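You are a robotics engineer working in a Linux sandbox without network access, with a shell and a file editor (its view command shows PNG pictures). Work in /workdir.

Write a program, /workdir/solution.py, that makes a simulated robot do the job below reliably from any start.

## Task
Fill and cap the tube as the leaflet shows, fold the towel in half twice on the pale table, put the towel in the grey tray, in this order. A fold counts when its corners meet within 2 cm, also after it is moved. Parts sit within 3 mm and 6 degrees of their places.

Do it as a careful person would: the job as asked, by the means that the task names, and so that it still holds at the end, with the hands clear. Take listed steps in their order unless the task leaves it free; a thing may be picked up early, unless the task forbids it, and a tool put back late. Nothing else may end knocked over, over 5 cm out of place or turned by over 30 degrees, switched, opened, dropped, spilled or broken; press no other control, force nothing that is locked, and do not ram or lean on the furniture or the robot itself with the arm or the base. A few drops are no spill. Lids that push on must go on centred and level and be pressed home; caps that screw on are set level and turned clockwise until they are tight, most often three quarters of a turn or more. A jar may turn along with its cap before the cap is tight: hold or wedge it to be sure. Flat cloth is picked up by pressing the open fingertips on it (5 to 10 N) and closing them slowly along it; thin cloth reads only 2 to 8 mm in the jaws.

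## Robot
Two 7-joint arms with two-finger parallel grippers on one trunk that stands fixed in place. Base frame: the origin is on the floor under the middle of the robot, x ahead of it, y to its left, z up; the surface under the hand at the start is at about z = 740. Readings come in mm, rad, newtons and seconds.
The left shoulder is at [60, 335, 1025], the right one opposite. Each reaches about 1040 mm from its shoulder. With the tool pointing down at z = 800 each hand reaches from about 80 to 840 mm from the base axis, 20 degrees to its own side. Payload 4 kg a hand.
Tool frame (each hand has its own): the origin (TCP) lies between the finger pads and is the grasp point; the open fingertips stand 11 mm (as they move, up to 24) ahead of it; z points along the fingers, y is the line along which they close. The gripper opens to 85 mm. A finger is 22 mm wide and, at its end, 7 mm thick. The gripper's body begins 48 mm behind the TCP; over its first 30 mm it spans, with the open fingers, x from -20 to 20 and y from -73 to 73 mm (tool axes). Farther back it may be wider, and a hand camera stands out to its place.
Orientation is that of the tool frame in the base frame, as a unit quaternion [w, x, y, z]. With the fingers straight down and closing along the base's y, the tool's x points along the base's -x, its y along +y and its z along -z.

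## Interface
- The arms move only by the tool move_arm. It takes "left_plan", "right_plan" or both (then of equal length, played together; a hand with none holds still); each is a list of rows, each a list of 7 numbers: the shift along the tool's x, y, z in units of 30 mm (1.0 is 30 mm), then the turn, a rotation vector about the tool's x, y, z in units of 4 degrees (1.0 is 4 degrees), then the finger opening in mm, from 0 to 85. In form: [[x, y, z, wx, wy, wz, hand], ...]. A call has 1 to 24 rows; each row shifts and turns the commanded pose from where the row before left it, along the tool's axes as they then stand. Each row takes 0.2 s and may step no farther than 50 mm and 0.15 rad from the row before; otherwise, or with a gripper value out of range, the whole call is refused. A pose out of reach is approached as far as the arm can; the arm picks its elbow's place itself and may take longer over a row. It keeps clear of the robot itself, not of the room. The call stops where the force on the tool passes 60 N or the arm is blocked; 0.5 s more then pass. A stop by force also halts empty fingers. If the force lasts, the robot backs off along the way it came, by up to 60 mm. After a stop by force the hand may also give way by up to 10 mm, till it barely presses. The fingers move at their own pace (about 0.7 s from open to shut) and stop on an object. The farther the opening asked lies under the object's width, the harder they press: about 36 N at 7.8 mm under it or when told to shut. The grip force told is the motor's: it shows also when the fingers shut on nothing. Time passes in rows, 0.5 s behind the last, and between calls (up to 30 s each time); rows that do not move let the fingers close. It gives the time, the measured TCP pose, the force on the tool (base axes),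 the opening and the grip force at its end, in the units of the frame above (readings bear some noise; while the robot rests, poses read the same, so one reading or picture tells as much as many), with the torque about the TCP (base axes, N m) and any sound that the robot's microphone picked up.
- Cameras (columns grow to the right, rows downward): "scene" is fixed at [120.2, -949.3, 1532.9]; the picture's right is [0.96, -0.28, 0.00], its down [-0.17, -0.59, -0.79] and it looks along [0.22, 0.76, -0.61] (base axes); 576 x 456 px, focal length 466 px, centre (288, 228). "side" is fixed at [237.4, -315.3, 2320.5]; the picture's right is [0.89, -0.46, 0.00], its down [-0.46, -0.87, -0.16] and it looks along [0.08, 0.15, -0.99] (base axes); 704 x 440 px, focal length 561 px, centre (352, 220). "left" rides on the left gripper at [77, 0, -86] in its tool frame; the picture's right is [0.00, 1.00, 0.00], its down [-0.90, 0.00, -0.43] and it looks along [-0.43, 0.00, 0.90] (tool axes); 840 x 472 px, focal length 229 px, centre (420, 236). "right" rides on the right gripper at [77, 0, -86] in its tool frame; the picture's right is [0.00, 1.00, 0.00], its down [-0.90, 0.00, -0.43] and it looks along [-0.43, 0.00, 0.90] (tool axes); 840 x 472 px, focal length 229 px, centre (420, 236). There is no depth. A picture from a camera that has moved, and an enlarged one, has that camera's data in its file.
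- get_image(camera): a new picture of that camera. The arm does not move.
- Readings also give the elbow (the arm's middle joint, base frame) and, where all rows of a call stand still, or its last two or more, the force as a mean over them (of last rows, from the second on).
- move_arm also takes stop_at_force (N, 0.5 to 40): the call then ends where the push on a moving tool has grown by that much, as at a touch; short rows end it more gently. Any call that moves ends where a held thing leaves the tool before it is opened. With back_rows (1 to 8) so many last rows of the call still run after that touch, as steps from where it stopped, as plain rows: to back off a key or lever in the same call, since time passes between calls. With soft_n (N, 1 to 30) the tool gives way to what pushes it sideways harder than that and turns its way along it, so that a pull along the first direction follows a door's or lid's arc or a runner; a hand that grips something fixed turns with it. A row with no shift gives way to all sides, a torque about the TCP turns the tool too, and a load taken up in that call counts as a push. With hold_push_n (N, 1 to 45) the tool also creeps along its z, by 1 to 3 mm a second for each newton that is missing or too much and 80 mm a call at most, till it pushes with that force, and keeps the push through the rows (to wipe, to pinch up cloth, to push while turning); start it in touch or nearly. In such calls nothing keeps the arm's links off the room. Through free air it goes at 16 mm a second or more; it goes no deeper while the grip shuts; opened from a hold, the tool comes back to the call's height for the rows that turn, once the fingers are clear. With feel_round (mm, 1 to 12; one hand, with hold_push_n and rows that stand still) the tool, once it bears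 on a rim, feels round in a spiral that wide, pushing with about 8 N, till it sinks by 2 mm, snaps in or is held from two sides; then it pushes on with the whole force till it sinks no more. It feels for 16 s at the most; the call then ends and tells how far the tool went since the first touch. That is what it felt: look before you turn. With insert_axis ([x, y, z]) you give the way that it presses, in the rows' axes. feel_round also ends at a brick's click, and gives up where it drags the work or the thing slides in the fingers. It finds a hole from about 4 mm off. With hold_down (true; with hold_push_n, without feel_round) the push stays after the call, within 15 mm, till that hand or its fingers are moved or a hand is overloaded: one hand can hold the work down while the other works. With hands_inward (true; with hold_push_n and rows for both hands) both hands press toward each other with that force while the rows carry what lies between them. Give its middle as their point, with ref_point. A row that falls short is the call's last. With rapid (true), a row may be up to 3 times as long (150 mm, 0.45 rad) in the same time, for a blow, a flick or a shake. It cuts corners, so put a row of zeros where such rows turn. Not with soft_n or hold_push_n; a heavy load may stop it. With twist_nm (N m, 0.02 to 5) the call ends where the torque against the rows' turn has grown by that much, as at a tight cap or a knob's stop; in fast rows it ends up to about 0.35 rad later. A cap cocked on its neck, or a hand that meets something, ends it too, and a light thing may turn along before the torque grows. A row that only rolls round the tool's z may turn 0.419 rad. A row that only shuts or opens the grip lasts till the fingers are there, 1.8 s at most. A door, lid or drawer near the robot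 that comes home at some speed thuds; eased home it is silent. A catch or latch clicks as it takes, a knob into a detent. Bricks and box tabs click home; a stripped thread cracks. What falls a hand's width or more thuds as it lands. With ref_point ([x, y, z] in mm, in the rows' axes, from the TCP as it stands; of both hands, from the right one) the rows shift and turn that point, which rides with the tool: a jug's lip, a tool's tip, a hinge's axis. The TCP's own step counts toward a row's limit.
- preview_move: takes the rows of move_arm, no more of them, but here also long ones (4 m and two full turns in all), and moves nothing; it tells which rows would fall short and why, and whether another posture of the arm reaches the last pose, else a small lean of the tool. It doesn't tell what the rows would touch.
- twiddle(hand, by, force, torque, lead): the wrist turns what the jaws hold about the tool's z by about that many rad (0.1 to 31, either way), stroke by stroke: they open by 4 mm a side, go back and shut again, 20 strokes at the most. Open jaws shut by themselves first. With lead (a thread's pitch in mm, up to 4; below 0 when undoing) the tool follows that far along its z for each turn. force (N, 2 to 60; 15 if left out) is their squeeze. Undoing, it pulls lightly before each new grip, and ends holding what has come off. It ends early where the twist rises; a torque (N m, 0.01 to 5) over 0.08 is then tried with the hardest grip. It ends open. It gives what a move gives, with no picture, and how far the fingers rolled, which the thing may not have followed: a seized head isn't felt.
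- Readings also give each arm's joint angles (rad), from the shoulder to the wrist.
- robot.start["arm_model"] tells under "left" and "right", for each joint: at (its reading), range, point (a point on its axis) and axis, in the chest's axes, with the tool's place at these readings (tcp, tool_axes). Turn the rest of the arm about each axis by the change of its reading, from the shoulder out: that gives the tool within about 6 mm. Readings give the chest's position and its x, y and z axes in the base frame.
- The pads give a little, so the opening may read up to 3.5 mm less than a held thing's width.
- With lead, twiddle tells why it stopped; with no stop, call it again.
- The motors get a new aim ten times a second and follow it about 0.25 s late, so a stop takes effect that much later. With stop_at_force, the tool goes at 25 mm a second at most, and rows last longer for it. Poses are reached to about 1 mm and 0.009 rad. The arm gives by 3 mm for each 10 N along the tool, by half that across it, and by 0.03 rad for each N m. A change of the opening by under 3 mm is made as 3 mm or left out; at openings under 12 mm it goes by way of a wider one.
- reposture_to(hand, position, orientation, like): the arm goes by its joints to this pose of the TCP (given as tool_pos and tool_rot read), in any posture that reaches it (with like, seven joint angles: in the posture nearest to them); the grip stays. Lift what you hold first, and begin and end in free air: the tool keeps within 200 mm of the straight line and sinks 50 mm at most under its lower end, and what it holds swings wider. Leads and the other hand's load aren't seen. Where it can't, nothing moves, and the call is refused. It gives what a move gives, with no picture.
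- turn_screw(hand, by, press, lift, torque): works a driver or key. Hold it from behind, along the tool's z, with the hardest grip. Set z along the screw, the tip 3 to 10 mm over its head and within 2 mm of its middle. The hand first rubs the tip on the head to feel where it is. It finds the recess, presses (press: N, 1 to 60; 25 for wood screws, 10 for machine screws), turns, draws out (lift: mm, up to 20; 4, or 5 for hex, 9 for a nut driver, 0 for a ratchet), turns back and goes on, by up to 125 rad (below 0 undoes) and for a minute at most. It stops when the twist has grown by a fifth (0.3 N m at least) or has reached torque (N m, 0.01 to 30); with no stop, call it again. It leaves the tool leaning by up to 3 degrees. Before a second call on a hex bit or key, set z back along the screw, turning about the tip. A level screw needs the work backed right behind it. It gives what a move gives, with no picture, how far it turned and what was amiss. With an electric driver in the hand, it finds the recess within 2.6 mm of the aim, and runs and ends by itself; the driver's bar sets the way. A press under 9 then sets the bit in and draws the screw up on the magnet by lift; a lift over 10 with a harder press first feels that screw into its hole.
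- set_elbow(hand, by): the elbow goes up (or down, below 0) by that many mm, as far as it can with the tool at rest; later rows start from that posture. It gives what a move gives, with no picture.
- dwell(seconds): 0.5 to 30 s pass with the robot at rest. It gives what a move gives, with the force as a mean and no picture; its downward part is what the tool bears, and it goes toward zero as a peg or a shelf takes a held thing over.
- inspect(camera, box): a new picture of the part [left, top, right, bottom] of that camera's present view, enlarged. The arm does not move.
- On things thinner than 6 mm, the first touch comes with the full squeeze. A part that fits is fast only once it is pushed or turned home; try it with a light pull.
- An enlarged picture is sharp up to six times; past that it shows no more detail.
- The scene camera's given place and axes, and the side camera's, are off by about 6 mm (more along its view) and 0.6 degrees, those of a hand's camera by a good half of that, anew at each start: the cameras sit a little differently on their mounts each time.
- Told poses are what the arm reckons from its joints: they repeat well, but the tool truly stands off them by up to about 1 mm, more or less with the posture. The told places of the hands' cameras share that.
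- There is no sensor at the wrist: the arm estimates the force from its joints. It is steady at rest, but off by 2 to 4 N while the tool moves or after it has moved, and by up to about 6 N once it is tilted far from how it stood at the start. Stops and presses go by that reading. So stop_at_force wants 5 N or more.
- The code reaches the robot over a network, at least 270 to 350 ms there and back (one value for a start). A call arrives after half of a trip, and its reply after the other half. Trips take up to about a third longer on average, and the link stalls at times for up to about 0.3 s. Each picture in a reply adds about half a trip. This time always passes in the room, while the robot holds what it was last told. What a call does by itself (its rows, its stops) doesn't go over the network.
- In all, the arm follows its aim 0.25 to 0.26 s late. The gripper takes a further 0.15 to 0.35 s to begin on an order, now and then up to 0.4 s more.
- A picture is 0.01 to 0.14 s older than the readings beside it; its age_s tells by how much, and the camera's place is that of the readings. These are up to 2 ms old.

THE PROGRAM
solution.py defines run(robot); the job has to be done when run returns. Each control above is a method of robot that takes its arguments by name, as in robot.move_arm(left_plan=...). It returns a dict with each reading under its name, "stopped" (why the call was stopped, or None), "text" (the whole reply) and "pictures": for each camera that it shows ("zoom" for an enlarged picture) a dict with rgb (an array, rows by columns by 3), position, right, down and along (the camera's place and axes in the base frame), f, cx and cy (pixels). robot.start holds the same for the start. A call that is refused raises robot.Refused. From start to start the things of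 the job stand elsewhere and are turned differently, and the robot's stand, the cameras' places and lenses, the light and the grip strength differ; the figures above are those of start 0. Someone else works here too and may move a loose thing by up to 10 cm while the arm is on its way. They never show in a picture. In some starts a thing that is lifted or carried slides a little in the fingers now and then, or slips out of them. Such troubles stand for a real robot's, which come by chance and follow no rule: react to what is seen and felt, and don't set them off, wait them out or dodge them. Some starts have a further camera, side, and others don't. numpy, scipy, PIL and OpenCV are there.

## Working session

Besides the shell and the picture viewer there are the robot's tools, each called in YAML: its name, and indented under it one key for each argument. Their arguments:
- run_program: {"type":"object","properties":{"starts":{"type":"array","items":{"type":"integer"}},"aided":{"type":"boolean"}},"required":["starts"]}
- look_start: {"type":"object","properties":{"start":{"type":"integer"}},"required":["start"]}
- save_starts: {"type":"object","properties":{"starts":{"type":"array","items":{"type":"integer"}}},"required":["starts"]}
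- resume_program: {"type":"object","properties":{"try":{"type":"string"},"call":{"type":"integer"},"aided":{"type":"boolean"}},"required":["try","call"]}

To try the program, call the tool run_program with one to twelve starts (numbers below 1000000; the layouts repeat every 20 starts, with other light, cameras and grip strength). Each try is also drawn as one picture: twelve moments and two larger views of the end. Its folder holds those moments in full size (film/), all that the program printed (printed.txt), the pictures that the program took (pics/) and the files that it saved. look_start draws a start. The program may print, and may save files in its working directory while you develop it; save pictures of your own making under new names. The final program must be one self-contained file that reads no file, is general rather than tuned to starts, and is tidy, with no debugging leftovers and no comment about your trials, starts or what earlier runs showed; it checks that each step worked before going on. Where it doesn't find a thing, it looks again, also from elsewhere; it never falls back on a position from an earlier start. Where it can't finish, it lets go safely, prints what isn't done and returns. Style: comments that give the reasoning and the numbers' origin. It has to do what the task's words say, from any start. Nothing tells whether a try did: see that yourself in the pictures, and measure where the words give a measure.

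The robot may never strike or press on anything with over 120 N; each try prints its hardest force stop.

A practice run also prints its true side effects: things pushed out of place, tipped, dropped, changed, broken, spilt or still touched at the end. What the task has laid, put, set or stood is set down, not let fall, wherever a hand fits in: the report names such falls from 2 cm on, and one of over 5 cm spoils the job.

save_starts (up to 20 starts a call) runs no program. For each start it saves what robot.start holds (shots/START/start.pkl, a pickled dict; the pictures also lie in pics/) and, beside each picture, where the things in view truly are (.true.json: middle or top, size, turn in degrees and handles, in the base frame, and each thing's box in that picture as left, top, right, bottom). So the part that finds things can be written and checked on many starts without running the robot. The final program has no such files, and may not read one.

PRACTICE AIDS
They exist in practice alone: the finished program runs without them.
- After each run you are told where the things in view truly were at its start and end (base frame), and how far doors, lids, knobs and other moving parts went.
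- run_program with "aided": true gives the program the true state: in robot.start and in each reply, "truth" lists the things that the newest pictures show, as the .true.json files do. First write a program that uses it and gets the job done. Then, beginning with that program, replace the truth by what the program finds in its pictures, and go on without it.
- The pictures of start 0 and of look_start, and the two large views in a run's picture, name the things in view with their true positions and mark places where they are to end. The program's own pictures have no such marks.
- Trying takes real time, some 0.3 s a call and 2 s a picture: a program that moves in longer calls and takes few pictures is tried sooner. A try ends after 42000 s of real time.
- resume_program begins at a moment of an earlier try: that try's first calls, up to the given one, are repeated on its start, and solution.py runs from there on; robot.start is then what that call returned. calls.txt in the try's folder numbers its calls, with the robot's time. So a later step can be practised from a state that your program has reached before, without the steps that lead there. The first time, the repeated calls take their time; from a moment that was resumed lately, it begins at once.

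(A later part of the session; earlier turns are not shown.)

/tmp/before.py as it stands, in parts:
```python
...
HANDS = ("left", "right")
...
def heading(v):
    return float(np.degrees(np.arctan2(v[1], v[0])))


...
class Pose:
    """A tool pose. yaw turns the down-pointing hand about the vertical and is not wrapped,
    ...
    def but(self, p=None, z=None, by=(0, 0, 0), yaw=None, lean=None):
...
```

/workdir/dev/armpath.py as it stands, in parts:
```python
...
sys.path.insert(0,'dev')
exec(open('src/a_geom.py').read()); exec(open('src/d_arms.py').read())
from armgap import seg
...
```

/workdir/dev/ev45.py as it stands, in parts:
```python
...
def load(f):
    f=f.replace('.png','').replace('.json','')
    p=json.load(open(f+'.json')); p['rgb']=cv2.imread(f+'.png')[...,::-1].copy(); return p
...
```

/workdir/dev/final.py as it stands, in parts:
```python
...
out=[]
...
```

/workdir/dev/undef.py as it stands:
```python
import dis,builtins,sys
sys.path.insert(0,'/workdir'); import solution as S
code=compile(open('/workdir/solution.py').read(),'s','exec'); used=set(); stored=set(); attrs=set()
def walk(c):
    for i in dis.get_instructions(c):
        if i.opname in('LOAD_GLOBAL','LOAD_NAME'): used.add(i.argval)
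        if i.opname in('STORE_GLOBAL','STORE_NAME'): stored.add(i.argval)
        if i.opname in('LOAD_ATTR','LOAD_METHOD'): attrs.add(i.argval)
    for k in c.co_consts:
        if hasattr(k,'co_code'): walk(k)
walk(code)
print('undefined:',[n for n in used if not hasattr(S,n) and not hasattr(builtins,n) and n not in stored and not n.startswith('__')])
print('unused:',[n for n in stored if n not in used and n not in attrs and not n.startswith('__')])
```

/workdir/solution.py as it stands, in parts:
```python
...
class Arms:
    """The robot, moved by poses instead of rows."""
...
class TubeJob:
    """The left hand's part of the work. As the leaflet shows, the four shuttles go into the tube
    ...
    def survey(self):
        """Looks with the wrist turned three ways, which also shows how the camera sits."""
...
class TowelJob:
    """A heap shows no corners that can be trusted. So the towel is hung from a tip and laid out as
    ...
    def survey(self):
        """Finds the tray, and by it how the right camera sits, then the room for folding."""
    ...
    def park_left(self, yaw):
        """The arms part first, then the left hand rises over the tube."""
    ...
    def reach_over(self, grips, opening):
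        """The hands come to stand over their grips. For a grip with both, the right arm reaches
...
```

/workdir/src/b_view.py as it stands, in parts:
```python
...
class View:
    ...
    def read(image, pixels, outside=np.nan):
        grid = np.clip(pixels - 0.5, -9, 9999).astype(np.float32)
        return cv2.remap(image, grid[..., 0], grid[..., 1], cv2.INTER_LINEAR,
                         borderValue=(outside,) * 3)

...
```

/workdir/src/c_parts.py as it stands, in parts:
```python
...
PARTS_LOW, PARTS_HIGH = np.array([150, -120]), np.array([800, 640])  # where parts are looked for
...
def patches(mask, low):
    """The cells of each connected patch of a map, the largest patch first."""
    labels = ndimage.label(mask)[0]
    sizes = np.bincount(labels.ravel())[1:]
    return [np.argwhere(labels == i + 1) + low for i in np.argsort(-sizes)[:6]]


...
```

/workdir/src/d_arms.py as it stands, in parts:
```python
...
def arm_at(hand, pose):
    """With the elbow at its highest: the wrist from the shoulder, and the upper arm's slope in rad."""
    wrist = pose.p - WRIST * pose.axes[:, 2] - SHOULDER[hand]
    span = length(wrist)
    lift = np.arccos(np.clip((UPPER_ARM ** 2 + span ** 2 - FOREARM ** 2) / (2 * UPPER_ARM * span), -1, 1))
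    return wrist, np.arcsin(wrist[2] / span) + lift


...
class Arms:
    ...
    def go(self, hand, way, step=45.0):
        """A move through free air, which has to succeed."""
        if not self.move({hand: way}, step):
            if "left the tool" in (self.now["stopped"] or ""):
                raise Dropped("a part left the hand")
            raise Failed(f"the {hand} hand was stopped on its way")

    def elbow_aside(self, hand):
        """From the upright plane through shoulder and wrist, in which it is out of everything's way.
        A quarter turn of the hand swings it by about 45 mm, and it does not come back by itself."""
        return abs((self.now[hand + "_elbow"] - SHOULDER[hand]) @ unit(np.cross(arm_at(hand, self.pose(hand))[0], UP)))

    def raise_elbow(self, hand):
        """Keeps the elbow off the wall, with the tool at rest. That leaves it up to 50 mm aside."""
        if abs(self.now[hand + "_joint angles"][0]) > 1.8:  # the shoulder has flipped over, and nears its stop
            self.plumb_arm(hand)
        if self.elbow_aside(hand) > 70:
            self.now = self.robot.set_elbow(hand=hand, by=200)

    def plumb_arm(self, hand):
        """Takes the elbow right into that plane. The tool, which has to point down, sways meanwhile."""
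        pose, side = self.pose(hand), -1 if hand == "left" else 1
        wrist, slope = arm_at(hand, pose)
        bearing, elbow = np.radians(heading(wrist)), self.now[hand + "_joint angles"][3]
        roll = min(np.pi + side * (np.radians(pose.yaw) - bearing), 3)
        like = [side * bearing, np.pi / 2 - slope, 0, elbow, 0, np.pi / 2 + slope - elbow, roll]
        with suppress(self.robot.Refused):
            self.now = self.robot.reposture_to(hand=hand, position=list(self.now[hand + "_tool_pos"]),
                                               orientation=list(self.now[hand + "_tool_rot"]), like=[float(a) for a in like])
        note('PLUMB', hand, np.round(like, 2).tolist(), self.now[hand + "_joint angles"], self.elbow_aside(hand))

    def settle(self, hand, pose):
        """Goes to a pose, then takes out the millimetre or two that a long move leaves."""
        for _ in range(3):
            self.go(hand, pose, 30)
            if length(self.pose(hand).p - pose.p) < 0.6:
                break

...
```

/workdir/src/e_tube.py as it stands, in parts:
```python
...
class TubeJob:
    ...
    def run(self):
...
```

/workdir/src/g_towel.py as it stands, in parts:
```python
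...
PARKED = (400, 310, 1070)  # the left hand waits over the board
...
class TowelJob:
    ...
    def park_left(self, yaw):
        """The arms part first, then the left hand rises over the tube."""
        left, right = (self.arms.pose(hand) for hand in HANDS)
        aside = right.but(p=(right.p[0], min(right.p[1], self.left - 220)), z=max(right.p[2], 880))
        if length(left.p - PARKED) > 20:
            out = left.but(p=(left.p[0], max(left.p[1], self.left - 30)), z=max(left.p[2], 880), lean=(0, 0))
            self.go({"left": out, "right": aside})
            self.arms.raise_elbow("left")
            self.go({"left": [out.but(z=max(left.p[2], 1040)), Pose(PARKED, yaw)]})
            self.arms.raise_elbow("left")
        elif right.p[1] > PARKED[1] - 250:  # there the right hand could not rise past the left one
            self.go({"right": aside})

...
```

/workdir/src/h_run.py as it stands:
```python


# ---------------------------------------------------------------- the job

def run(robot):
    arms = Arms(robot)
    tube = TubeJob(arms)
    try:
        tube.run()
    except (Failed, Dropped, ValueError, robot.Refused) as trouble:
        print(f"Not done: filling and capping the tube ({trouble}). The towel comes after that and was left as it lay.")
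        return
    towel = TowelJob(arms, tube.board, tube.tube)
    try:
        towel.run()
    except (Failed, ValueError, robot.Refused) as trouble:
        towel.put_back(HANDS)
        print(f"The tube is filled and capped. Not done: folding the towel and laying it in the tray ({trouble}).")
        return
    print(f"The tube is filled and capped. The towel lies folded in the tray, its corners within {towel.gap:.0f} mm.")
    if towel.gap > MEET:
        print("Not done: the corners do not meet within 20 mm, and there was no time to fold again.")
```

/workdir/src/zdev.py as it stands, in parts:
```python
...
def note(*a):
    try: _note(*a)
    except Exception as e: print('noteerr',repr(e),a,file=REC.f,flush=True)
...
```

```bash
cd /workdir; sed -n 1,130p src/e_tube.py; sed -n 1,90p src/c_parts.py
```

```text
# ---------------------------------------------------------------- filling and capping the tube

CAMERA = np.array([77.0, 0, -86])  # in the tool's axes
NEST = 26.5  # how much higher each shuttle sits than the one under it
FLOOR = 3.5  # the thickness of the tube's floor


class TubeJob:
    """The left hand's part of the work. As the leaflet shows, the four shuttles go into the tube
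    with their corks up, and the cap is pressed on till it clicks."""

    def __init__(self, arms):
        self.arms, self.board, self.tube = arms, None, None
        self.shuttles, self.cap = [], None  # as last seen standing or lying about
        self.count = 0  # of the shuttles in the tube
        self.height_known = False

    # -- looking

    def hover(self, spot, z, yaw, lean=(0, 0)):
        """Takes the camera over a spot, with the TCP at height z, and looks."""
        pose = Pose(at(spot, z), yaw, lean)
        pose = pose.but(by=-(pose.axes @ CAMERA)[:2])
        while strain("left", pose) > 0.5 and pose.p[0] < 450:
            pose = pose.but(by=(10, 0))
        here = self.arms.pose("left")
        self.arms.go("left", [here.but(z=max(here.p[2], min(z, 985))), pose])
        self.arms.raise_elbow("left")
        return self.arms.look("left")

    def lookouts(self):
        """Places over and around the board to look from, each with the wrist's yaw."""
        return [(self.board.centre + np.array(offset) @ self.board.axes, yaw) for offset, yaw in
                (((-10, 0), 10), ((60, -70), 100), ((100, -20), 190), ((150, 90), 200), ((0, 110), 240), ((30, -160), 120))]

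    def survey(self):
        """Looks with the wrist turned three ways, which also shows how the camera sits."""
        self.board = find_board(self.arms.look("left")) or find_board(self.hover((400, 230), 1120, 10))
        if self.board is None:
            raise Failed("the board with the tube was not found")
        views = [self.hover(spot, 1020, yaw) for spot, yaw in self.lookouts()[:3]]
        shuttles = [(view, shuttle.fitted([view], 0.1)) for view in views for shuttle in find_shuttles(view)]
        self.arms.mount["left"] = camera_mount([(view, np.array([s.foot, s.top])) for view, s in shuttles if s.seen > 0.6])
        note('mount', self.arms.mount["left"])
        self.board = next(filter(None, map(find_board, views[::-1])), self.board)
        self.tube = find_tube(views)[0]
        self.locate_tube(190)
        views[2].remount(self.arms.mount["left"])
        self.shuttles, self.cap = self.standing(views[2]), find_cap(views[2])

    def standing(self, view):
        found = [s.fitted([view]) for s in find_shuttles(view) if length((s.foot - self.tube.foot)[:2]) > 55]
        return [s for s in found if s.shares[0] > 0.3 and s.tilt < 30]

    def loose_shuttles(self, view):
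        """From afar a standing shuttle may pass for a fallen one, so those are asked for last."""
        return self.standing(view) or find_fallen(view, [self.tube], self.board)

    def measure_shuttle(self, view, expected):
        """The shuttle at or near the expected one, from close by; None if there is none."""
        def off(shuttle):
            return length((shuttle.foot + shuttle.top - expected.foot - expected.top)[:2]) / 2

        standing = self.standing(view)
        for guess in sorted((s for s in standing if off(s) < 130), key=off):
            if off(guess) > 40 and expected.tilt > 45:
                break
            shuttle = guess.fitted([self.arms.enlarge("left", view, [guess.foot, guess.top], 45)], 1.5)
            note('shuttle', shuttle)
            if shuttle.seen > 0.5:
                return shuttle
            standing.remove(guess)
        fallen = [s for s in find_fallen(view, standing + [self.tube], self.board) if off(s) < 130]
        note('fallen', *fallen)
        return min(fallen, key=off, default=None)

    def look_for(self, find):
        """Goes from one lookout to the next till find(view) gives something."""
        lookouts = self.lookouts()
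        for spot, yaw in lookouts[2:] + lookouts[1::-1]:
            found = find(self.hover(spot, 1020, yaw))
            if found:
                return found
        return None

    def measure_tube(self, view, guess):
        """Measures the tube near a guess and counts what is in it. False unless the rim shows."""
        close = self.arms.enlarge("left", view, [guess.top, guess.foot], 55)
        tube = guess.fitted([close]) if guess.tilt > 5 else guess
        if tube.tilt < 5:
            # Upright, it stands on the board as long as its middle is over it.
            ground = BOARD if self.board.distance(tube.top) < 0 else TABLE
            tube = Tube(at(tube.top, ground)).fitted([close], 1.5 if self.height_known else 8, 0.01)
            if not self.height_known and tube.shares[0] > 0.6:
                # The rim's size tells the camera's height, which turning the wrist hardly shows.
                self.arms.mount["left"][:3] += (ground - tube.foot[2]) * UP @ close.axes
                self.height_known = True
                note('dz', ground - tube.foot[2])
            tube.foot[2] = ground
        note('tube', tube)
        if tube.shares[0] < 0.45:
            return False
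        self.tube = tube
        # The top shuttle looks a tenth larger with each one under it.
        tops = [Shuttle(self.seat(n), tube.axis).fitted([close], 1.5, 3).shares for n in range(4)]
        scores = [1.7] + [2 * skirt + cork for skirt, cork in tops]
        self.count = int(np.argmax(scores))
        note('count', self.count, np.array(scores))
        return True

    def seat(self, under):
        """Where the foot of a shuttle sits in the tube, with so many under it."""
        return self.tube.foot + (FLOOR + NEST * under) * self.tube.axis

    def locate_tube(self, yaw, lean=(0, 0), z=1000):
        """Measures the tube from right above, where its rim shows best. If it is not where it
        was, goes where the picture suggests, then round about."""
        last = self.tube.top[:2]
        for spot in [last] + [last + 80 * toward(a) for a in (180, 90, 270, 0)]:
            view = self.hover(spot, z, yaw, lean)
            if spot is last and self.measure_tube(view, self.tube):
                return
            guess, score = find_tube([view])
            note('search', guess, score)
            if score > 0.62:
                view = self.hover(guess.top, z, yaw, lean)
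                guess, score = find_tube([view])
                if score > 0.62 and self.measure_tube(view, guess):
                    return

# ---------------------------------------------------------------- tube, shuttles and cap

BOARD = TABLE + 8  # the top of the board that the parts stand on
PARTS_LOW, PARTS_HIGH = np.array([150, -120]), np.array([800, 640])  # where parts are looked for


class Part:
    """A round thing, given by the middle of its foot and its axis. Parts that stand half off
    the board lean by up to 15 degrees. Sizes were measured in enlarged pictures."""

    def __init__(self, foot, axis=UP):
        self.foot, self.axis, self.seen = np.array(foot, float), unit(axis), 0.0

    @property
    def top(self):
        return self.foot + self.HEIGHT * self.axis

    @property
    def tilt(self):
        return angle_between(self.axis, UP)

    def outline(self, view, margin=0):
        """The pixels that the part covers in a picture."""
        rings = [Ring(view, None, centre, self.axis, radius + margin).points
                 for centre, radius in ((self.foot, self.RADIUS), (self.top, self.TOP_RADIUS))]
        hull = cv2.convexHull(np.int32(np.clip(view.pixels(np.vstack(rings)), -3000, 3000)))
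        return cv2.fillConvexPoly(np.zeros(view.rgb.shape[:2], np.uint8), hull, 1) > 0

    def fitted(self, views, height_spread=4.0, tilt_spread=8.0):
        """This part, shifted and tilted till its rings lie on the edges in the views."""
        def part(figures):
            return type(self)(self.foot + figures[:3], turn([*figures[3:], 0]) @ self.axis)

        from_above = [angle_between(view.eye - self.top, self.axis) < 8 for view in views]
        figures, shares = fit_rings(
            lambda f: [ring for view, whole in zip(views, from_above)
                       for ring in part(f).rings(view, 180 if whole else 100)],
            np.zeros(5), [10, 10, height_spread, tilt_spread, tilt_spread])
        result = part(figures)
        result.shares = shares.reshape(len(views), -1).mean(axis=0)
        result.seen = result.shares.min()
        return result


class Shuttle(Part):
    HEIGHT, RADIUS, TOP_RADIUS = 71.8, 31.7, 12.6  # the top is the middle of the cork's dome

    def rings(self, view, arc):
        return [Ring(view, "yellow", self.foot, self.axis, self.RADIUS, view.eye - self.foot, arc),
                Ring(view, "blue", self.top, view.eye - self.top, self.TOP_RADIUS, self.axis, arc)]


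class HeldShuttle(Shuttle):
    """Between the pads the cork is hidden and dark; the lower edge of its band still shows."""

    def rings(self, view, arc):
        side = view.eye - self.foot
        return [Ring(view, "yellow", self.foot, self.axis, self.RADIUS, side, arc),
                Ring(view, "green", self.foot + 58.8 * self.axis, self.axis, 13.3, side, 55)]


class Tube(Part):
    HEIGHT, RADIUS, TOP_RADIUS = 179.0, 37.5, 37.5

    def rings(self, view, arc):
        side = view.eye - self.foot
        return [Ring(view, "clear", self.top, self.axis, self.RADIUS, side, arc),
                Ring(view, "clear", self.foot + 2 * self.axis, self.axis, self.RADIUS, side, arc)]


class Cap(Part):
    HEIGHT, RADIUS, TOP_RADIUS = 9.0, 41.0, 41.0  # of the disc; the handle on it is 10 mm thick and ends at 27 mm

    def rings(self, view, arc):
        side = view.eye - self.foot
        off_axis = length(np.cross(side, self.axis))
        # The outline is the upper edge, but for the stretch where the camera sees the side.
        wall = np.degrees(np.arccos(self.RADIUS / max(off_axis, self.RADIUS + 0.1)))
        return [Ring(view, "blue", self.top, self.axis, self.RADIUS, -side, 180 - wall),
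                Ring(view, "blue", self.foot if wall > 10 else self.top, self.axis, self.RADIUS, side, max(wall, 10))]

    def bar_heading(self, view):
        """The way that the handle runs: most of the shading near the middle changes across it."""
        low = np.round(self.top[:2]) - 22
        patch = view.plan(view.logs[..., 2], self.top[2] + 14, low, low + 45)
        gx, gy = np.nan_to_num(np.gradient(cv2.GaussianBlur(patch, (0, 0), 0.8)))
        middle = np.hypot(*np.ogrid[-22:23, -22:23]) < 14
        return np.degrees(np.angle(((gx + 1j * gy)[middle] ** 2).sum())) / 2 + 90
```

```bash
cd /workdir; cat /tmp/bd.py; cat dev/ev45.py; cat /tmp/t.py; cat dev/final.py; cat runs/045_start308/calls.txt | head; cat runs/045_start308/printed.txt; ls runs | tail -15
```

```text
import sys; sys.path.insert(0,'/workdir/dev')
from ev45 import *
for d in sorted(glob.glob('shots/*'),key=lambda d:int(d[6:])):
    p=pickle.load(open(d+'/start.pkl','rb'))['pictures']['left']; rgb=p['rgb']; out=[]
    top=np.nanpercentile(View(p).plan(np.float32(rgb[...,1]),740,(300,-200),(560,400)),80)
    for g in (0.6,1,255/top,280/top,310/top):
        p['rgb']=np.clip(rgb*g,0,255).astype(np.uint8); v=View(p)
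        b=find_board(v); out.append('--' if b is None else '%.0fx%.0f'%tuple(b.half))
    print(d[6:],int(top),out)
import sys,glob,json,os,pickle
import numpy as np,cv2
sys.path.insert(0,'/workdir')
from solution import *
def load(f):
    f=f.replace('.png','').replace('.json','')
    p=json.load(open(f+'.json')); p['rgb']=cv2.imread(f+'.png')[...,::-1].copy(); return p
def events(d):
    calls=[l.split() for l in open(d+'/calls.txt')]
    pics=sorted(glob.glob(d+'/pics/*.json'),key=lambda f:int(os.path.basename(f).split('_')[0]))
    it=iter([p for p in pics if not os.path.basename(p).startswith('000')])
    ev=[];started=False
    for c in calls:
        e=dict(n=int(c[0]),t=float(c[1]),call=c[3],kind=c[3][0])
        if c[3] in('get_image','inspect'):
            f=next(it);j=json.load(open(f));b=os.path.basename(f)[:-5]
            started=started or 'right' in b
            e.update(f=f,j=j,kind='Z' if 'zoom' in b else 'T' if 'left' in b and j['position'][2]>1100 and abs(j['right'][0]+.5)<.1 else 'O' if 'right' in b and abs(j['position'][2]-1146)<4 else 'L' if 'left' in b else 'R')
        if started: ev.append(e)
    return ev
def planim(f,text='',low=(200,-480),high=(660,180),z=CLOTH,k=0.5,tips=True):
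    v=View(load(f)); low=np.array(low);high=np.array(high)
    im=np.nan_to_num(v.plan(np.float32(v.rgb),z,low,high,0)).astype(np.uint8).copy()
    if tips:
        for t in Outline(v,z).tips:
            p=(t.p-low)[::-1]
            cv2.circle(im,(int(p[0]),int(p[1])),7,(255,0,0) if t.clean else (0,0,255),2)
    im=cv2.resize(np.ascontiguousarray(im[::-1,::-1]),None,fx=k,fy=k,interpolation=cv2.INTER_AREA)
    cv2.putText(im,text,(2,12),0,0.42,(255,0,255),1,cv2.LINE_AA)
    return im
def mont(ims,cols,out):
    h,w=ims[0].shape[:2]; M=np.zeros((h*((len(ims)+cols-1)//cols),w*cols,3),np.uint8)
    for i,im in enumerate(ims): M[i//cols*h:i//cols*h+h,i%cols*w:i%cols*w+w]=im
    cv2.imwrite(out,M[...,::-1])
if __name__=='__main__':
    ev=events(sys.argv[1]); ims=[]
    main=[i for i,e in enumerate(ev) if e['kind'] in 'TO']
    for a,b in zip(main,main[1:]+[len(ev)]):
        e=ev[a]; s=''.join(x['kind'] for x in ev[a+1:b]).replace('s','')
        import re
        s=re.sub('m+',lambda m:str(len(m.group())),s)
        print(e['kind'],e['n'],int(e['t']),s)
        ims.append(planim(e['f'],f"{e['kind']}{e['t']:.0f} {s[:24]}",k=0.42))
    mont(ims[int(sys.argv[3]) if len(sys.argv)>3 else 0:][:42],7,sys.argv[2])
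exec(open('/workdir/dev/fake.py').read())
f,j=setup(); f.poly=rect(290,566,-380,15); S.TIME_LIMIT=1e9
j.spread()
f.poly=rect(324,550,-248,28); j.first_fold(); j.second_fold(); f.poly=rect(324,550,-108,28); f.held=13
old=j.hover
def hv(h,spot,z,yaw):
    if z==1000: f.poly=rect(310,532,-550,-412)
    return old(h,spot,z,yaw)
j.hover=hv
try: j.put_in_tray()
except S.Amiss as e: print('AM',e)
if hasattr(S,'extra'): S.extra(j)
f.held=4.4
f.poly=rect(310,532,-550,-412); j.lead=np.array([310,-412.]); print('---- doubled',j.doubled); S.TIME_LIMIT=f.t+30
try: j.spread()
except S.Failed as e: print(e)
print('---- tail'); j.doubled=False; j.lead=None; f.poly=np.array([[400,-100],[330,-170],[380,-400],[460,-400],[470,-170.]]); S.TIME_LIMIT=f.t+30
try: j.spread()
except S.Failed as e: print(e)
print(f.t)
"""Builds the deliverable: the sources without the development notes."""
import glob,re,ast,subprocess
out=[]
for f in sorted(glob.glob('/workdir/src/[a-h]_*.py')):
    for l in open(f):
        if re.match(r'\s*(if layers > 1: )?note\(',l): continue
        out.append(l)
s=re.sub(r'\n{4,}','\n\n\n',''.join(out))
s=re.sub(r'\n+(# -{20,})',r'\n\n\n\1',s)
assert 'note(' not in s
t=ast.parse(s)
for fn in ast.walk(t):
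    if isinstance(fn,ast.FunctionDef):
        st={n.id for n in ast.walk(fn) if isinstance(n,ast.Name) and isinstance(n.ctx,ast.Store)}|{a.arg for a in fn.args.args}
        ld={n.id for n in ast.walk(fn) if isinstance(n,ast.Name) and isinstance(n.ctx,ast.Load)}
        if st-ld-{'_','self'}: print('unused in',fn.name,st-ld-{'_','self'})
open('/workdir/solution.py','w').write(s)
print(len(s.splitlines()),'lines, longest',max(map(len,s.splitlines())))
subprocess.run('cd /workdir; python -c "import solution"; python dev/undef.py',shell=True)
1 2.5 s move_arm
2 2.9 s get_image
3 4.7 s move_arm
4 5.9 s set_elbow
5 6.3 s get_image
6 8.9 s move_arm
Not done: filling and capping the tube (the left hand was stopped on its way). The towel comes after that and was left as it lay.
044_start134
044_start137
044_start139
045_start300
045_start301
045_start303
045_start304
045_start306
045_start308
045_start309
045_start312
045_start313
045_start315
045_start316
045_start318
```

```bash
cd /workdir; python - <<'E'
import pickle,glob,numpy as np
for d in sorted(glob.glob('shots/*'),key=lambda d:int(d[6:])):
    s=pickle.load(open(d+'/start.pkl','rb'))
    print(d[6:],np.round(s['left_joint angles'],2).tolist(),np.round(s['right_joint angles'],2).tolist(),np.round(s['left_tool_pos']).tolist(),np.round(s['right_tool_pos']).tolist())
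s=pickle.load(open('shots/8/start.pkl','rb'))
print([(j['range']) for j in s['arm_model']['left']['joints']] if 'joints' in s['arm_model']['left'] else s['arm_model']['left'])
E
grep -n "def find_board" -A25 src/c_parts.py; grep -n "def run" -A45 src/e_tube.py; cat dev/kin.py
```

```text
0 [0.01, 0.22, -0.48, 1.43, 0.11, 1.52, 2.65] [-0.23, 0.26, -0.82, 1.4, 0.19, 1.56, 2.56] [422.0, 182.0, 1112.0] [422.0, -184.0, 1120.0]
1 [0.5, 0.17, -0.19, 1.32, 0.03, 1.65, 2.46] [-0.62, 0.38, -1.37, 1.45, 0.37, 1.61, 2.42] [363.0, 98.0, 1156.0] [407.0, -214.0, 1125.0]
2 [-0.14, 0.3, -0.78, 1.4, 0.21, 1.53, 2.52] [-0.43, 0.22, -0.92, 1.57, 0.17, 1.44, 2.64] [429.0, 166.0, 1106.0] [405.0, -218.0, 1088.0]
3 [0.01, 0.28, -0.58, 1.32, 0.15, 1.59, 2.57] [-0.46, 0.19, -0.95, 1.4, 0.16, 1.62, 2.67] [431.0, 159.0, 1128.0] [402.0, -222.0, 1148.0]
4 [0.03, 0.27, -0.53, 1.45, 0.14, 1.46, 2.58] [-0.79, 0.38, -1.52, 1.47, 0.39, 1.65, 2.44] [430.0, 161.0, 1088.0] [393.0, -238.0, 1134.0]
5 [-0.08, 0.14, -0.47, 1.37, 0.07, 1.64, 2.76] [0.62, 0.14, -0.01, 1.4, 0.0, 1.61, 2.51] [405.0, 216.0, 1155.0] [360.0, -110.0, 1144.0]
6 [-0.0, 0.27, -0.6, 1.29, 0.15, 1.62, 2.57] [-0.34, 0.31, -0.96, 1.56, 0.26, 1.4, 2.5] [431.0, 162.0, 1139.0] [420.0, -188.0, 1068.0]
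7 [-0.73, 0.56, -1.73, 1.49, 0.56, 1.72, 2.22] [-0.47, 0.34, -1.18, 1.42, 0.31, 1.58, 2.46] [396.0, 234.0, 1124.0] [416.0, -196.0, 1120.0]
8 [-0.76, 0.51, -1.34, 1.52, 0.49, 1.5, 2.56] [0.04, 0.37, -0.66, 1.4, 0.22, 1.44, 2.44] [455.0, 297.0, 1068.0] [443.0, -125.0, 1072.0]
9 [0.06, 0.25, -0.49, 1.37, 0.12, 1.55, 2.6] [0.2, 0.11, -0.45, 1.4, 0.05, 1.64, 2.5] [429.0, 165.0, 1119.0] [352.0, -134.0, 1156.0]
10 [0.23, 0.11, -0.41, 1.41, 0.04, 1.64, 2.5] [-0.04, 0.27, -0.63, 1.35, 0.16, 1.57, 2.57] [352.0, 134.0, 1154.0] [429.0, -165.0, 1124.0]
11 [0.5, 0.13, -0.14, 1.36, 0.02, 1.65, 2.5] [-0.54, 0.51, -1.18, 1.43, 0.47, 1.51, 2.52] [358.0, 116.0, 1156.0] [480.0, -255.0, 1068.0]
12 [-0.03, 0.23, -0.56, 1.4, 0.12, 1.54, 2.63] [-0.25, 0.29, -0.86, 1.48, 0.22, 1.47, 2.53] [424.0, 179.0, 1117.0] [422.0, -181.0, 1090.0]
13 [0.06, 0.13, -0.29, 1.43, 0.04, 1.59, 2.79] [-0.06, 0.33, -0.72, 1.44, 0.22, 1.45, 2.48] [404.0, 219.0, 1140.0] [435.0, -148.0, 1078.0]
14 [-0.04, 0.28, -0.66, 1.28, 0.17, 1.64, 2.55] [-0.45, 0.26, -1.06, 1.37, 0.23, 1.64, 2.57] [431.0, 161.0, 1142.0] [410.0, -208.0, 1146.0]
15 [0.15, 0.29, -0.43, 1.38, 0.12, 1.49, 2.56] [-0.18, 0.31, -0.8, 1.54, 0.22, 1.39, 2.52] [438.0, 142.0, 1096.0] [426.0, -171.0, 1061.0]
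16 [0.5, 0.2, -0.22, 1.33, 0.04, 1.61, 2.42] [-0.63, 0.53, -1.3, 1.42, 0.51, 1.57, 2.51] [367.0, 84.0, 1142.0] [472.0, -269.0, 1084.0]
17 [0.1, 0.03, -0.12, 1.54, 0.0, 1.58, 2.93] [0.27, 0.39, -0.43, 1.33, 0.16, 1.45, 2.45] [378.0, 262.0, 1138.0] [451.0, -90.0, 1070.0]
18 [-0.16, 0.21, -0.66, 1.42, 0.13, 1.55, 2.65] [-0.18, 0.31, -0.83, 1.43, 0.23, 1.5, 2.5] [416.0, 195.0, 1122.0] [428.0, -168.0, 1097.0]
19 [-0.21, 0.2, -0.69, 1.42, 0.12, 1.58, 2.67] [0.32, 0.09, -0.28, 1.4, 0.02, 1.66, 2.54] [412.0, 205.0, 1131.0] [348.0, -141.0, 1162.0]
88 [-0.68, 0.54, -1.31, 1.5, 0.52, 1.5, 2.5] [0.65, 0.19, -0.04, 1.27, 0.01, 1.68, 2.46] [467.0, 279.0, 1060.0] [366.0, -84.0, 1161.0]
301 [0.53, 0.19, -0.17, 1.33, 0.03, 1.63, 2.44] [-0.71, 0.44, -1.52, 1.51, 0.44, 1.61, 2.35] [366.0, 89.0, 1147.0] [401.0, -225.0, 1113.0]
304 [0.11, 0.31, -0.53, 1.28, 0.16, 1.59, 2.53] [-0.83, 0.37, -1.52, 1.53, 0.37, 1.59, 2.47] [439.0, 136.0, 1125.0] [391.0, -243.0, 1119.0]
308 [0.4, 0.39, 0.67, 1.36, -0.24, 1.47, -2.89] [0.11, 0.34, -0.54, 1.39, 0.17, 1.46, 2.5] [516.0, 344.0, 1071.0] [442.0, -129.0, 1081.0]
315 [-0.48, 0.29, -1.11, 1.44, 0.26, 1.58, 2.53] [-0.52, 0.18, -0.99, 1.34, 0.16, 1.69, 2.69] [411.0, 205.0, 1123.0] [398.0, -230.0, 1169.0]
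500 [-0.2, 0.22, -0.72, 1.47, 0.15, 1.5, 2.64] [-0.37, 0.3, -1.02, 1.44, 0.26, 1.53, 2.5] [415.0, 196.0, 1105.0] [419.0, -190.0, 1108.0]
501 [-0.26, 0.35, -0.93, 1.51, 0.28, 1.42, 2.45] [-0.75, 0.49, -1.32, 1.48, 0.47, 1.53, 2.58] [428.0, 169.0, 1068.0] [457.0, -296.0, 1082.0]
502 [0.13, 0.2, -0.32, 1.33, 0.06, 1.62, 2.7] [-0.69, 0.37, -1.42, 1.46, 0.36, 1.62, 2.44] [422.0, 184.0, 1146.0] [402.0, -224.0, 1127.0]
503 [0.05, 0.29, -0.54, 1.46, 0.15, 1.43, 2.55] [-0.11, 0.23, -0.64, 1.36, 0.14, 1.59, 2.62] [434.0, 153.0, 1075.0] [421.0, -185.0, 1134.0]
504 [0.01, 0.29, -0.62, 1.27, 0.17, 1.63, 2.55] [-0.51, 0.11, -0.85, 1.4, 0.08, 1.66, 2.81] [433.0, 154.0, 1140.0] [386.0, -250.0, 1164.0]
505 [-0.11, 0.18, -0.55, 1.53, 0.09, 1.46, 2.7] [0.29, 0.13, -0.38, 1.4, 0.05, 1.62, 2.48] [412.0, 205.0, 1095.0] [356.0, -122.0, 1148.0]
506 [-0.1, 0.22, -0.58, 1.55, 0.12, 1.41, 2.65] [-0.56, 0.15, -0.98, 1.38, 0.14, 1.67, 2.74] [418.0, 192.0, 1076.0] [392.0, -240.0, 1165.0]
507 [-0.22, 0.34, -0.56, 1.44, 0.18, 1.41, 2.79] [-0.19, 0.22, -0.71, 1.35, 0.14, 1.62, 2.64] [481.0, 252.0, 1065.0] [416.0, -196.0, 1145.0]
508 [-0.85, 0.5, -1.39, 1.55, 0.49, 1.5, 2.59] [0.05, 0.39, -0.69, 1.41, 0.25, 1.42, 2.41] [444.0, 314.0, 1070.0] [445.0, -114.0, 1061.0]
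509 [-0.66, 0.49, -1.27, 1.43, 0.47, 1.56, 2.56] [0.56, 0.12, -0.05, 1.35, 0.01, 1.67, 2.52] [467.0, 278.0, 1087.0] [356.0, -121.0, 1165.0]
510 [0.04, 0.31, -0.61, 1.29, 0.18, 1.59, 2.52] [-0.47, 0.28, -1.08, 1.46, 0.25, 1.55, 2.54] [438.0, 142.0, 1123.0] [411.0, -204.0, 1116.0]
511 [0.12, 0.35, -0.55, 1.39, 0.18, 1.45, 2.48] [-0.47, 0.3, -1.12, 1.41, 0.26, 1.6, 2.52] [444.0, 121.0, 1074.0] [413.0, -203.0, 1131.0]
512 [-0.22, 0.29, -0.87, 1.34, 0.22, 1.6, 2.52] [-0.67, 0.52, -1.31, 1.44, 0.5, 1.56, 2.53] [425.0, 174.0, 1132.0] [467.0, -278.0, 1084.0]
513 [-0.23, 0.16, -0.65, 1.38, 0.09, 1.64, 2.74] [0.15, 0.35, -0.55, 1.2, 0.18, 1.64, 2.48] [404.0, 220.0, 1153.0] [445.0, -118.0, 1135.0]
{'at': [-0.76463, 0.50615, -1.34181, 1.52489, 0.49271, 1.50098, 2.559], 'range': [[-3.05433, 3.05433], [-2.19911, 2.19911], [-3.05433, 3.05433], [0.03491, 2.53073], [-3.05433, 3.05433], [-2.04204, 2.04204], [-3.05433, 3.05433]], 'point': [[60.0, 330.0, -128.4], [56.3, 333.9, 0.0], [125.5, 409.1, 184.0], [196.1, 474.9, 371.0], [366.8, 355.6, 359.5], [454.9, 297.2, 352.1], [454.7, 297.1, 184.6]], 'axis': [[0.0, 0.0, -1.0], [-0.6923, 0.7216, 0.0], [0.3498, 0.3356, 0.8747], [0.4576, 0.7535, -0.4721], [0.8327, -0.5494, -0.0698], [0.5507, 0.8347, -0.0002], [-0.0002, -0.0001, -1.0]], 'slides': [False, False, False, False, False, False, False], 'tcp': [454.7, 297.0, 42.6], 'tool_axes': [[-1.0, 0.0005, 0.0002], [0.0005, 1.0, -0.0001], [-0.0002, -0.0001, -1.0]]}
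218:def find_board(view):
219-    """Wood that is browner than the pale table, in a patch of about 310 by 190 mm, or None."""
220-    red, green, blue = np.moveaxis(view.plan(view.logs, BOARD, PARTS_LOW, PARTS_HIGH), -1, 0)
221-    warmth = red - green - np.nanmedian(red - green)
222-    brown = (warmth > 0.09) & (warmth < 0.45) & (green - blue > 0.15)
223-    brown = ndimage.binary_closing(ndimage.binary_opening(brown, iterations=2), iterations=3)
224-    boxes = (Box(cells) for cells in patches(brown, PARTS_LOW))
225-    return next((box for box in boxes if abs(box.half - [155, 95]).max() < 15), None)
226-
509:    def run(self):
510-        self.arms.go("right", Pose([400, -400, 1080], -10))  # out of the left hand's way
511-        self.survey()
512-        for tries_left in (2, 1, 0):
513-            try:
514-                self.stand_tube()
515-                self.fill()
516-                self.stand_tube()
517-                self.put_cap_on()
518-                break
519-            except (Failed, Dropped, ValueError) as trouble:  # the last from a picture with nothing to measure
520-                note('TUBEFAIL', trouble)
521-                self.lay_aside()
522-                if not tries_left:
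523-                    raise
524-                print(f"Going on with the tube after a setback: {trouble}.")
525-        self.arms.go("left", self.arms.pose("left").but(z=1040))
526-        note('end')
import numpy as np,pickle
from scipy.spatial.transform import Rotation as Rot
AM=pickle.load(open('/workdir/shots/0/start.pkl','rb'))['arm_model']
def fk(h,q):
    m=AM[h]; R=np.eye(3); t=np.zeros(3); pts=[]
    for i in range(7):
        p=np.array(m['point'][i]); a=np.array(m['axis'][i]); a=a/np.linalg.norm(a)
        pts.append(R@p+t)
        Q=Rot.from_rotvec(a*(q[i]-m['at'][i])).as_matrix()
        t=R@(p-Q@p)+t; R=R@Q
    pts.append(R@np.array(m['tcp'])+t)
    return np.array(pts)+[0,0,1025],R@np.array(m['tool_axes']).T
def swivel(h,q):
    P,_=fk(h,q); s,e,w=P[1],P[3],P[5]; a=(w-s)/np.linalg.norm(w-s)
    up=np.array([0,0,1.])-a[2]*a; up/=np.linalg.norm(up); side=np.cross(up,a)
    return np.degrees(np.arctan2((e-s)@side,(e-s)@up))
if __name__=='__main__':
    import sys
    L=pickle.load(open(sys.argv[1]+'/log.pkl','rb'))
    for i,(n,kw,r) in enumerate(L,1):
        if n=='move_arm':
            print(i,*[(h[0],np.round(r[h+'_tool_pos']).astype(int).tolist(),np.round(r[h+'_joint angles'],1).tolist(),round(swivel(h,r[h+'_joint angles']))) for h in('left','right') if h+'_plan' in kw])
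```

```bash
cd /workdir; python - <<'E'
import re
p='src/d_arms.py'; s=open(p).read()
old=s[s.index("    def plumb_arm"):s.index("    def settle")]
new='''    def plumb_arm(self, hand, yaw=None):
        """Takes the elbow right into that plane, and the wrist to the yaw if one is given. The tool,
        which has to point down, sways meanwhile."""
        pose, side = self.pose(hand).but(yaw=yaw), -1 if hand == "left" else 1
        wrist, slope = arm_at(hand, pose)
        bearing, elbow = np.radians(heading(wrist)), self.now[hand + "_joint angles"][3]
        roll = min(np.pi + side * (np.radians(pose.yaw) - bearing), 3)
        like = np.array([side * bearing, np.pi / 2 - slope, 0, elbow, 0, np.pi / 2 + slope - elbow, roll])
        with suppress(self.robot.Refused):
            self.now = self.robot.reposture_to(hand=hand, position=pose.p.tolist(), like=like.tolist(),
                                               orientation=np.roll(Rotation.from_matrix(pose.axes).as_quat(), 1).tolist())
            self.yaw[hand] = pose.yaw
        note('PLUMB', hand, np.round(like, 2).tolist(), self.now[hand + "_joint angles"], self.elbow_aside(hand))

    def unwind(self):
        """The wrists start near a stop, as a rule the one from which the job's turns lead away."""
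        for hand, yaw in zip(HANDS, (30, -30)):
            if self.now[hand + "_joint angles"][6] < 0:
                self.plumb_arm(hand, yaw)

'''
s=s.replace(old,new); open(p,'w').write(s)
p='src/e_tube.py'; s=open(p).read()
s=s.replace('''    def run(self):
        self.arms.go("right", Pose([400, -400, 1080], -10))''','''    def run(self):
        self.arms.unwind()
        self.arms.go("right", Pose([400, -400, 1080], -10))''')
open(p,'w').write(s)
p='src/c_parts.py'; s=open(p).read()
old=s[s.index('    brown = (warmth > 0.09)'):]
print(repr(old))
new='''    for least in (0.09, 0.15, 0.21):  # in glare the table's red clips, and its shadows seem brown too
        brown = (warmth > least) & (warmth < least + 0.36) & (green - blue > 0.15)
        brown = ndimage.binary_closing(ndimage.binary_opening(brown, iterations=2), iterations=3)
        for box in (Box(cells) for cells in patches(brown, PARTS_LOW)):
            if abs(box.half - [155, 95]).max() < 15:
                return box
    return None
'''
s=s.replace(old,new); open(p,'w').write(s)
p='src/g_towel.py'; s=open(p).read()
old='''            self.go({"left": [out.but(z=max(left.p[2], 1040)), Pose(PARKED, yaw)]})
            self.arms.raise_elbow("left")
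'''
new='''            way = [out.but(z=max(left.p[2], 1040)), Pose(PARKED, yaw)]
            if yaw < left.yaw - 35:  # made in rows, a clockwise turn would swing the elbow toward the wall
                self.go({"left": way.pop(0)})
                self.arms.plumb_arm("left", yaw)
            self.go({"left": way})
            self.arms.raise_elbow("left")
'''
assert old in s
s=s.replace(old,new); open(p,'w').write(s)
E
python dev/final.py; python /tmp/bd.py; cat dev/z45.py
```

```text
'    brown = (warmth > 0.09) & (warmth < 0.45) & (green - blue > 0.15)\n    brown = ndimage.binary_closing(ndimage.binary_opening(brown, iterations=2), iterations=3)\n    boxes = (Box(cells) for cells in patches(brown, PARTS_LOW))\n    return next((box for box in boxes if abs(box.half - [155, 95]).max() < 15), None)\n\n'
undefined: []
unused: ['clear', 'green']
unused in rings {'arc'}
1962 lines, longest 125
0 174 ['156x95', '156x96', '157x96', '156x96', '161x97']
1 200 ['155x95', '155x95', '156x96', '157x97', '156x95']
2 200 ['157x96', '157x96', '157x96', '163x98', '157x96']
3 186 ['157x95', '157x95', '158x96', '159x97', '164x103']
4 163 ['158x95', '158x95', '159x96', '162x98', '160x96']
5 213 ['156x95', '156x95', '156x95', '156x95', '157x96']
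6 217 ['157x95', '157x95', '157x95', '159x96', '161x97']
7 241 ['157x95', '157x96', '158x96', '162x97', '158x96']
8 185 ['156x95', '156x95', '163x95', '161x95', '164x99']
9 177 ['156x95', '156x95', '159x98', '157x96', '155x95']
10 189 ['156x95', '156x95', '158x98', '157x96', '157x97']
11 167 ['157x95', '157x95', '157x96', '157x96', '160x97']
12 159 ['155x94', '155x94', '158x95', '156x95', '157x96']
13 215 ['156x95', '156x95', '161x97', '156x95', '160x96']
14 199 ['157x95', '157x95', '157x96', '157x96', '158x102']
15 154 ['156x94', '156x94', '158x96', '160x96', '157x94']
16 150 ['160x96', '160x96', '161x97', '160x96', '163x98']
17 204 ['156x95', '157x95', '157x95', '157x95', '158x95']
18 147 ['157x95', '158x95', '160x96', '166x101', '162x96']
19 184 ['157x95', '157x95', '165x97', '158x96', '163x96']
88 166 ['156x94', '156x94', '157x95', '166x96', '164x95']
301 211 ['158x97', '158x97', '158x97', '159x98', '157x96']
304 200 ['154x93', '154x93', '161x95', '155x94', '160x94']
308 197 ['161x98', '161x98', '161x98', '162x98', '162x98']
315 231 ['156x95', '156x95', '158x96', '167x98', '156x96']
500 167 ['156x95', '156x95', '157x95', '164x97', '162x96']
501 178 ['160x97', '160x97', '161x97', '161x98', '162x99']
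502 170 ['156x95', '156x95', '157x95', '158x96', '156x95']
503 202 ['158x96', '158x96', '159x96', '161x98', '159x96']
504 222 ['156x95', '156x95', '156x95', '164x101', '157x97']
505 165 ['156x95', '156x95', '158x96', '157x96', '160x97']
506 172 ['154x94', '154x94', '155x94', '156x95', '155x94']
507 182 ['157x95', '158x95', '158x96', '160x96', '170x102']
508 196 ['154x94', '154x94', '155x94', '158x95', '155x94']
509 182 ['156x95', '156x95', '157x95', '167x97', '166x96']
510 171 ['157x95', '157x95', '158x97', '157x96', '158x97']
511 179 ['158x96', '158x96', '158x96', '158x96', '158x96']
512 173 ['155x94', '155x94', '155x95', '156x97', '161x106']
513 186 ['156x95', '156x95', '156x95', '157x96', '164x99']
from ev45 import *
ims=[]
for a in sys.argv[1:]:
    st,n=a.split(':')
    v=View(load(f'runs/045_start{st}/pics/{n}_zoom.png'))
    c=v.on_level(np.array(v.rgb.shape[1::-1])/2,760)[:2].round()
    x,y=np.meshgrid(np.arange(c[0]+55,c[0]-55,-.3),np.arange(c[1]+55,c[1]-55,-.3),indexing='ij')
    im=np.nan_to_num(v.read(np.float32(v.rgb),v.pixels(np.stack([x,y,np.full(x.shape,758.)],-1)),0)).astype(np.uint8).copy()
    cv2.putText(im,a,(2,14),0,0.5,(255,0,255),1,cv2.LINE_AA); cv2.line(im,(5,360),(72,360),(255,0,0),2)
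    ims.append(im)
mont(ims,5,'/tmp/m1.png')
```

```bash
cd /workdir; cat dev/build.sh; cat src/zdev.py | head -70; cp solution.py /tmp/sol_final.py
cat > dev/x46.py <<'E'

def run(robot):
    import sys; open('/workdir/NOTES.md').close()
    arms = Arms(robot)
    def show(t): print(t, round(arms.now['time_s'],1), arms.yaw, arms.now['left_joint angles'], arms.now['left_elbow'], arms.now['left_tool_pos'], arms.now['stopped'])
    show('start'); arms.unwind(); show('unwound')
    tube = TubeJob(arms); tube.survey(); show('surveyed')
    towel = TowelJob(arms, tube.board, tube.tube)
    towel.survey(); show('towel surveyed')
    towel.reach_over({"left": Pose((330, towel.left-30, 860), 180)}, 45); show('over')
    towel.go({"left": Pose((330, towel.left-30, 860), 90)}); show('turned')
    towel.go({"right": Pose((330, towel.left-270, 860), -270)})
    towel.park_left(30); show('parked')
E
(cat /tmp/sol_final.py; cat dev/x46.py) > solution.py
```

```text
#!/bin/bash
cd /workdir; { cat src/[a-g]_*.py; sed 's/^def run(robot)/def real_run(robot)/' src/h_run.py; cat src/zdev.py dev/$1.py; } > solution.py; python -c "import solution"
python /workdir/dev/undef.py

# ================= dev wrapper
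import pickle, traceback, time
class Rec:
    def __init__(s, robot):
        s.r=robot; s.start=robot.start; s.log=[]; s.n=0; s.last=robot.start; s.truth=robot.start.get('truth',[]); s.Refused=robot.Refused; s.f=open('log.txt','w'); s.t0=time.time()
    def __getattr__(s,name):
        def call(**kw):
            if s.last["time_s"]>LIMIT[0]: raise SystemError("time limit")
            r=getattr(s.r,name)(**kw); s.n+=1
            if 'time_s' in r: s.last=r
            s.truth=r.get('truth',s.truth)
            s.log.append((name,kw,{k:v for k,v in r.items() if k!='pictures'}))
            for cam,p in (r.get('pictures') or {}).items():
                nm='%03d_%s'%(s.n,cam if cam!='zoom' else kw['camera']+'z'); cv2.imwrite(nm+'.png',p['rgb'][...,::-1])
                pickle.dump(dict({k:v for k,v in p.items() if k!='rgb'},truth=s.truth,state={k:v for k,v in s.last.items() if k not in('pictures','truth','text')}),open(nm+'.pkl','wb'))
            extra=[l for l in r.get('text','').split('\n') if l and not l.startswith(('left_','right_','chest','time_s','left joints','right joints'))] if name in('move_arm','reposture_to','set_elbow') else []
            if extra: print('   #%d'%s.n,' / '.join(e[:170] for e in extra),file=s.f,flush=True)
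            return r
        return call
def fmt(a):
    if isinstance(a,Tip): return '<%d,%d a%d r%d/%d%s>'%(*a.p.round(),a.angle,*a.runs,' C' if a.clean else '')
    if isinstance(a,Part):
        nm,h={'Shuttle':('practice shuttle',42.5),'HeldShuttle':('practice shuttle',42.5),'Tube':('clear tube',89.5),'Cap':('pull cap',13.5)}[type(a).__name__]
        c=a.foot+h*a.axis; T=[t for t in REC.truth if t['name']==nm]; o='%s t%.1f'%(c.round(1),a.tilt)+(' seen%s'%a.shares.round(1) if hasattr(a,'shares') else '')
        if T:
            t=min(T,key=lambda t:length(c-t['centre'])); o+=' ERR %s t%d'%((c-t['centre']).round(1),t['tilt'])
        return o
    if isinstance(a,(np.ndarray,float)): return str(np.round(a,1))
    if isinstance(a,str) and 'time_s' in a: return ''
    return str(a)
def note(*a):
    try: _note(*a)
    except Exception as e: print('noteerr',repr(e),a,file=REC.f,flush=True)
def _note(*a):
    L=REC.last; o='#%d t%.0f '%(REC.n,L['time_s'])+' '.join(map(fmt,a))
    if a[0] in('inserted','end','touch','felt','hooked','drawn','levelled','push','eased','open','LOST','tube down','tube gripped'):
        T=[t for t in REC.truth if t['name']=='clear tube']
        o+=' tcp%s F%s w%s'%(L['left_tool_pos'],L['left_force'],L['left_grip_width'])
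        if T:
            c=np.array(T[0]['centre']); o+=' tube%s t%d'%(c.astype(int),T[0]['tilt'])
            o+=''.join(' %s%s t%d'%(t['name'][:2],(np.array(t['centre'])-[c[0],c[1],0]).astype(int),t['tilt']) for t in REC.truth if t['name'] in(('practice shuttle','pull cap') if a[0] in('inserted','end','LOST') else ('pull cap',)) and (a[0]=='LOST' or length((t['centre']-c)[:2])<30))
    if str(a[0])[0]=='@':
        T=[t for t in REC.truth if t['name']=='towel']
        if T: o+=' | '+' '.join('%d,%d,%d'%(c[0],c[1],c[2]-743) for c in T[0]['own_corners'])
        if T and a[0] in('@FOLD2','@TRAY','@MOVED'):
            c=np.array(T[0]['own_corners']); o+=' MAX %.0f'%max(length((p-q)[:2]) for p in c for q in c)
        if a[0] in('@pinched','@lifted','@down','@opened','@hanging','@SHORT'):
            o+=' | '+' '.join('%s %d,%d,%d w%.1f/%d'%(h[0],*(np.round(L[h+'_tool_pos'])-[0,0,767]),L[h+'_grip_width'],L[h+'_gripper_force']) for h in HANDS if h in [x for x in a if isinstance(x,str)] or a[0] in('@down','@hanging','@SHORT'))
    print(o,file=REC.f,flush=True)
def GATE(tip): return True
DEV=True; LIMIT=[420]
def run(robot):
    global REC
    REC=Rec(robot)
    try: job(REC)
    except Exception as e:
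        print('EXC',repr(e)); traceback.print_exc(file=REC.f)
    finally: pickle.dump(REC.log,open('log.pkl','wb')); REC.f.flush()
def resumed(robot):
    t=robot.start['time_s']; st=STATES[min(STATES,key=lambda k:abs(k-t))]; REC.n=st['n']
    print('STATE',st,file=REC.f); print('resumed at',t,list(STATES),file=REC.f)
    arms=Arms(robot); arms.yaw=dict(st['yaw']); arms.opening=dict(st['opening']); arms.mount={h:np.array(v) for h,v in st['mount'].items()}
    def box(c,half,a): return Box(np.array(c)+np.array(half)*[[1,1],[1,-1],[-1,-1],[-1,1]]@np.array([toward(a),toward(a+90)]))
    class T: foot=np.array(st['tube'])
    j=TowelJob(arms,box(*st['board']),T); j.tray=box(*st['tray']); j.far,j.left=st['far'],st['left']; j.limit=j.far; LIMIT[0]+=t; j.leaflet=np.array(st['leaflet'][0]),unit(st['leaflet'][1])
    note('lane',j.far,j.left)
    return j,st['stage']
def true_corners():
    return np.array([t for t in REC.truth if t['name']=='towel'][0]['own_corners'],float)
```

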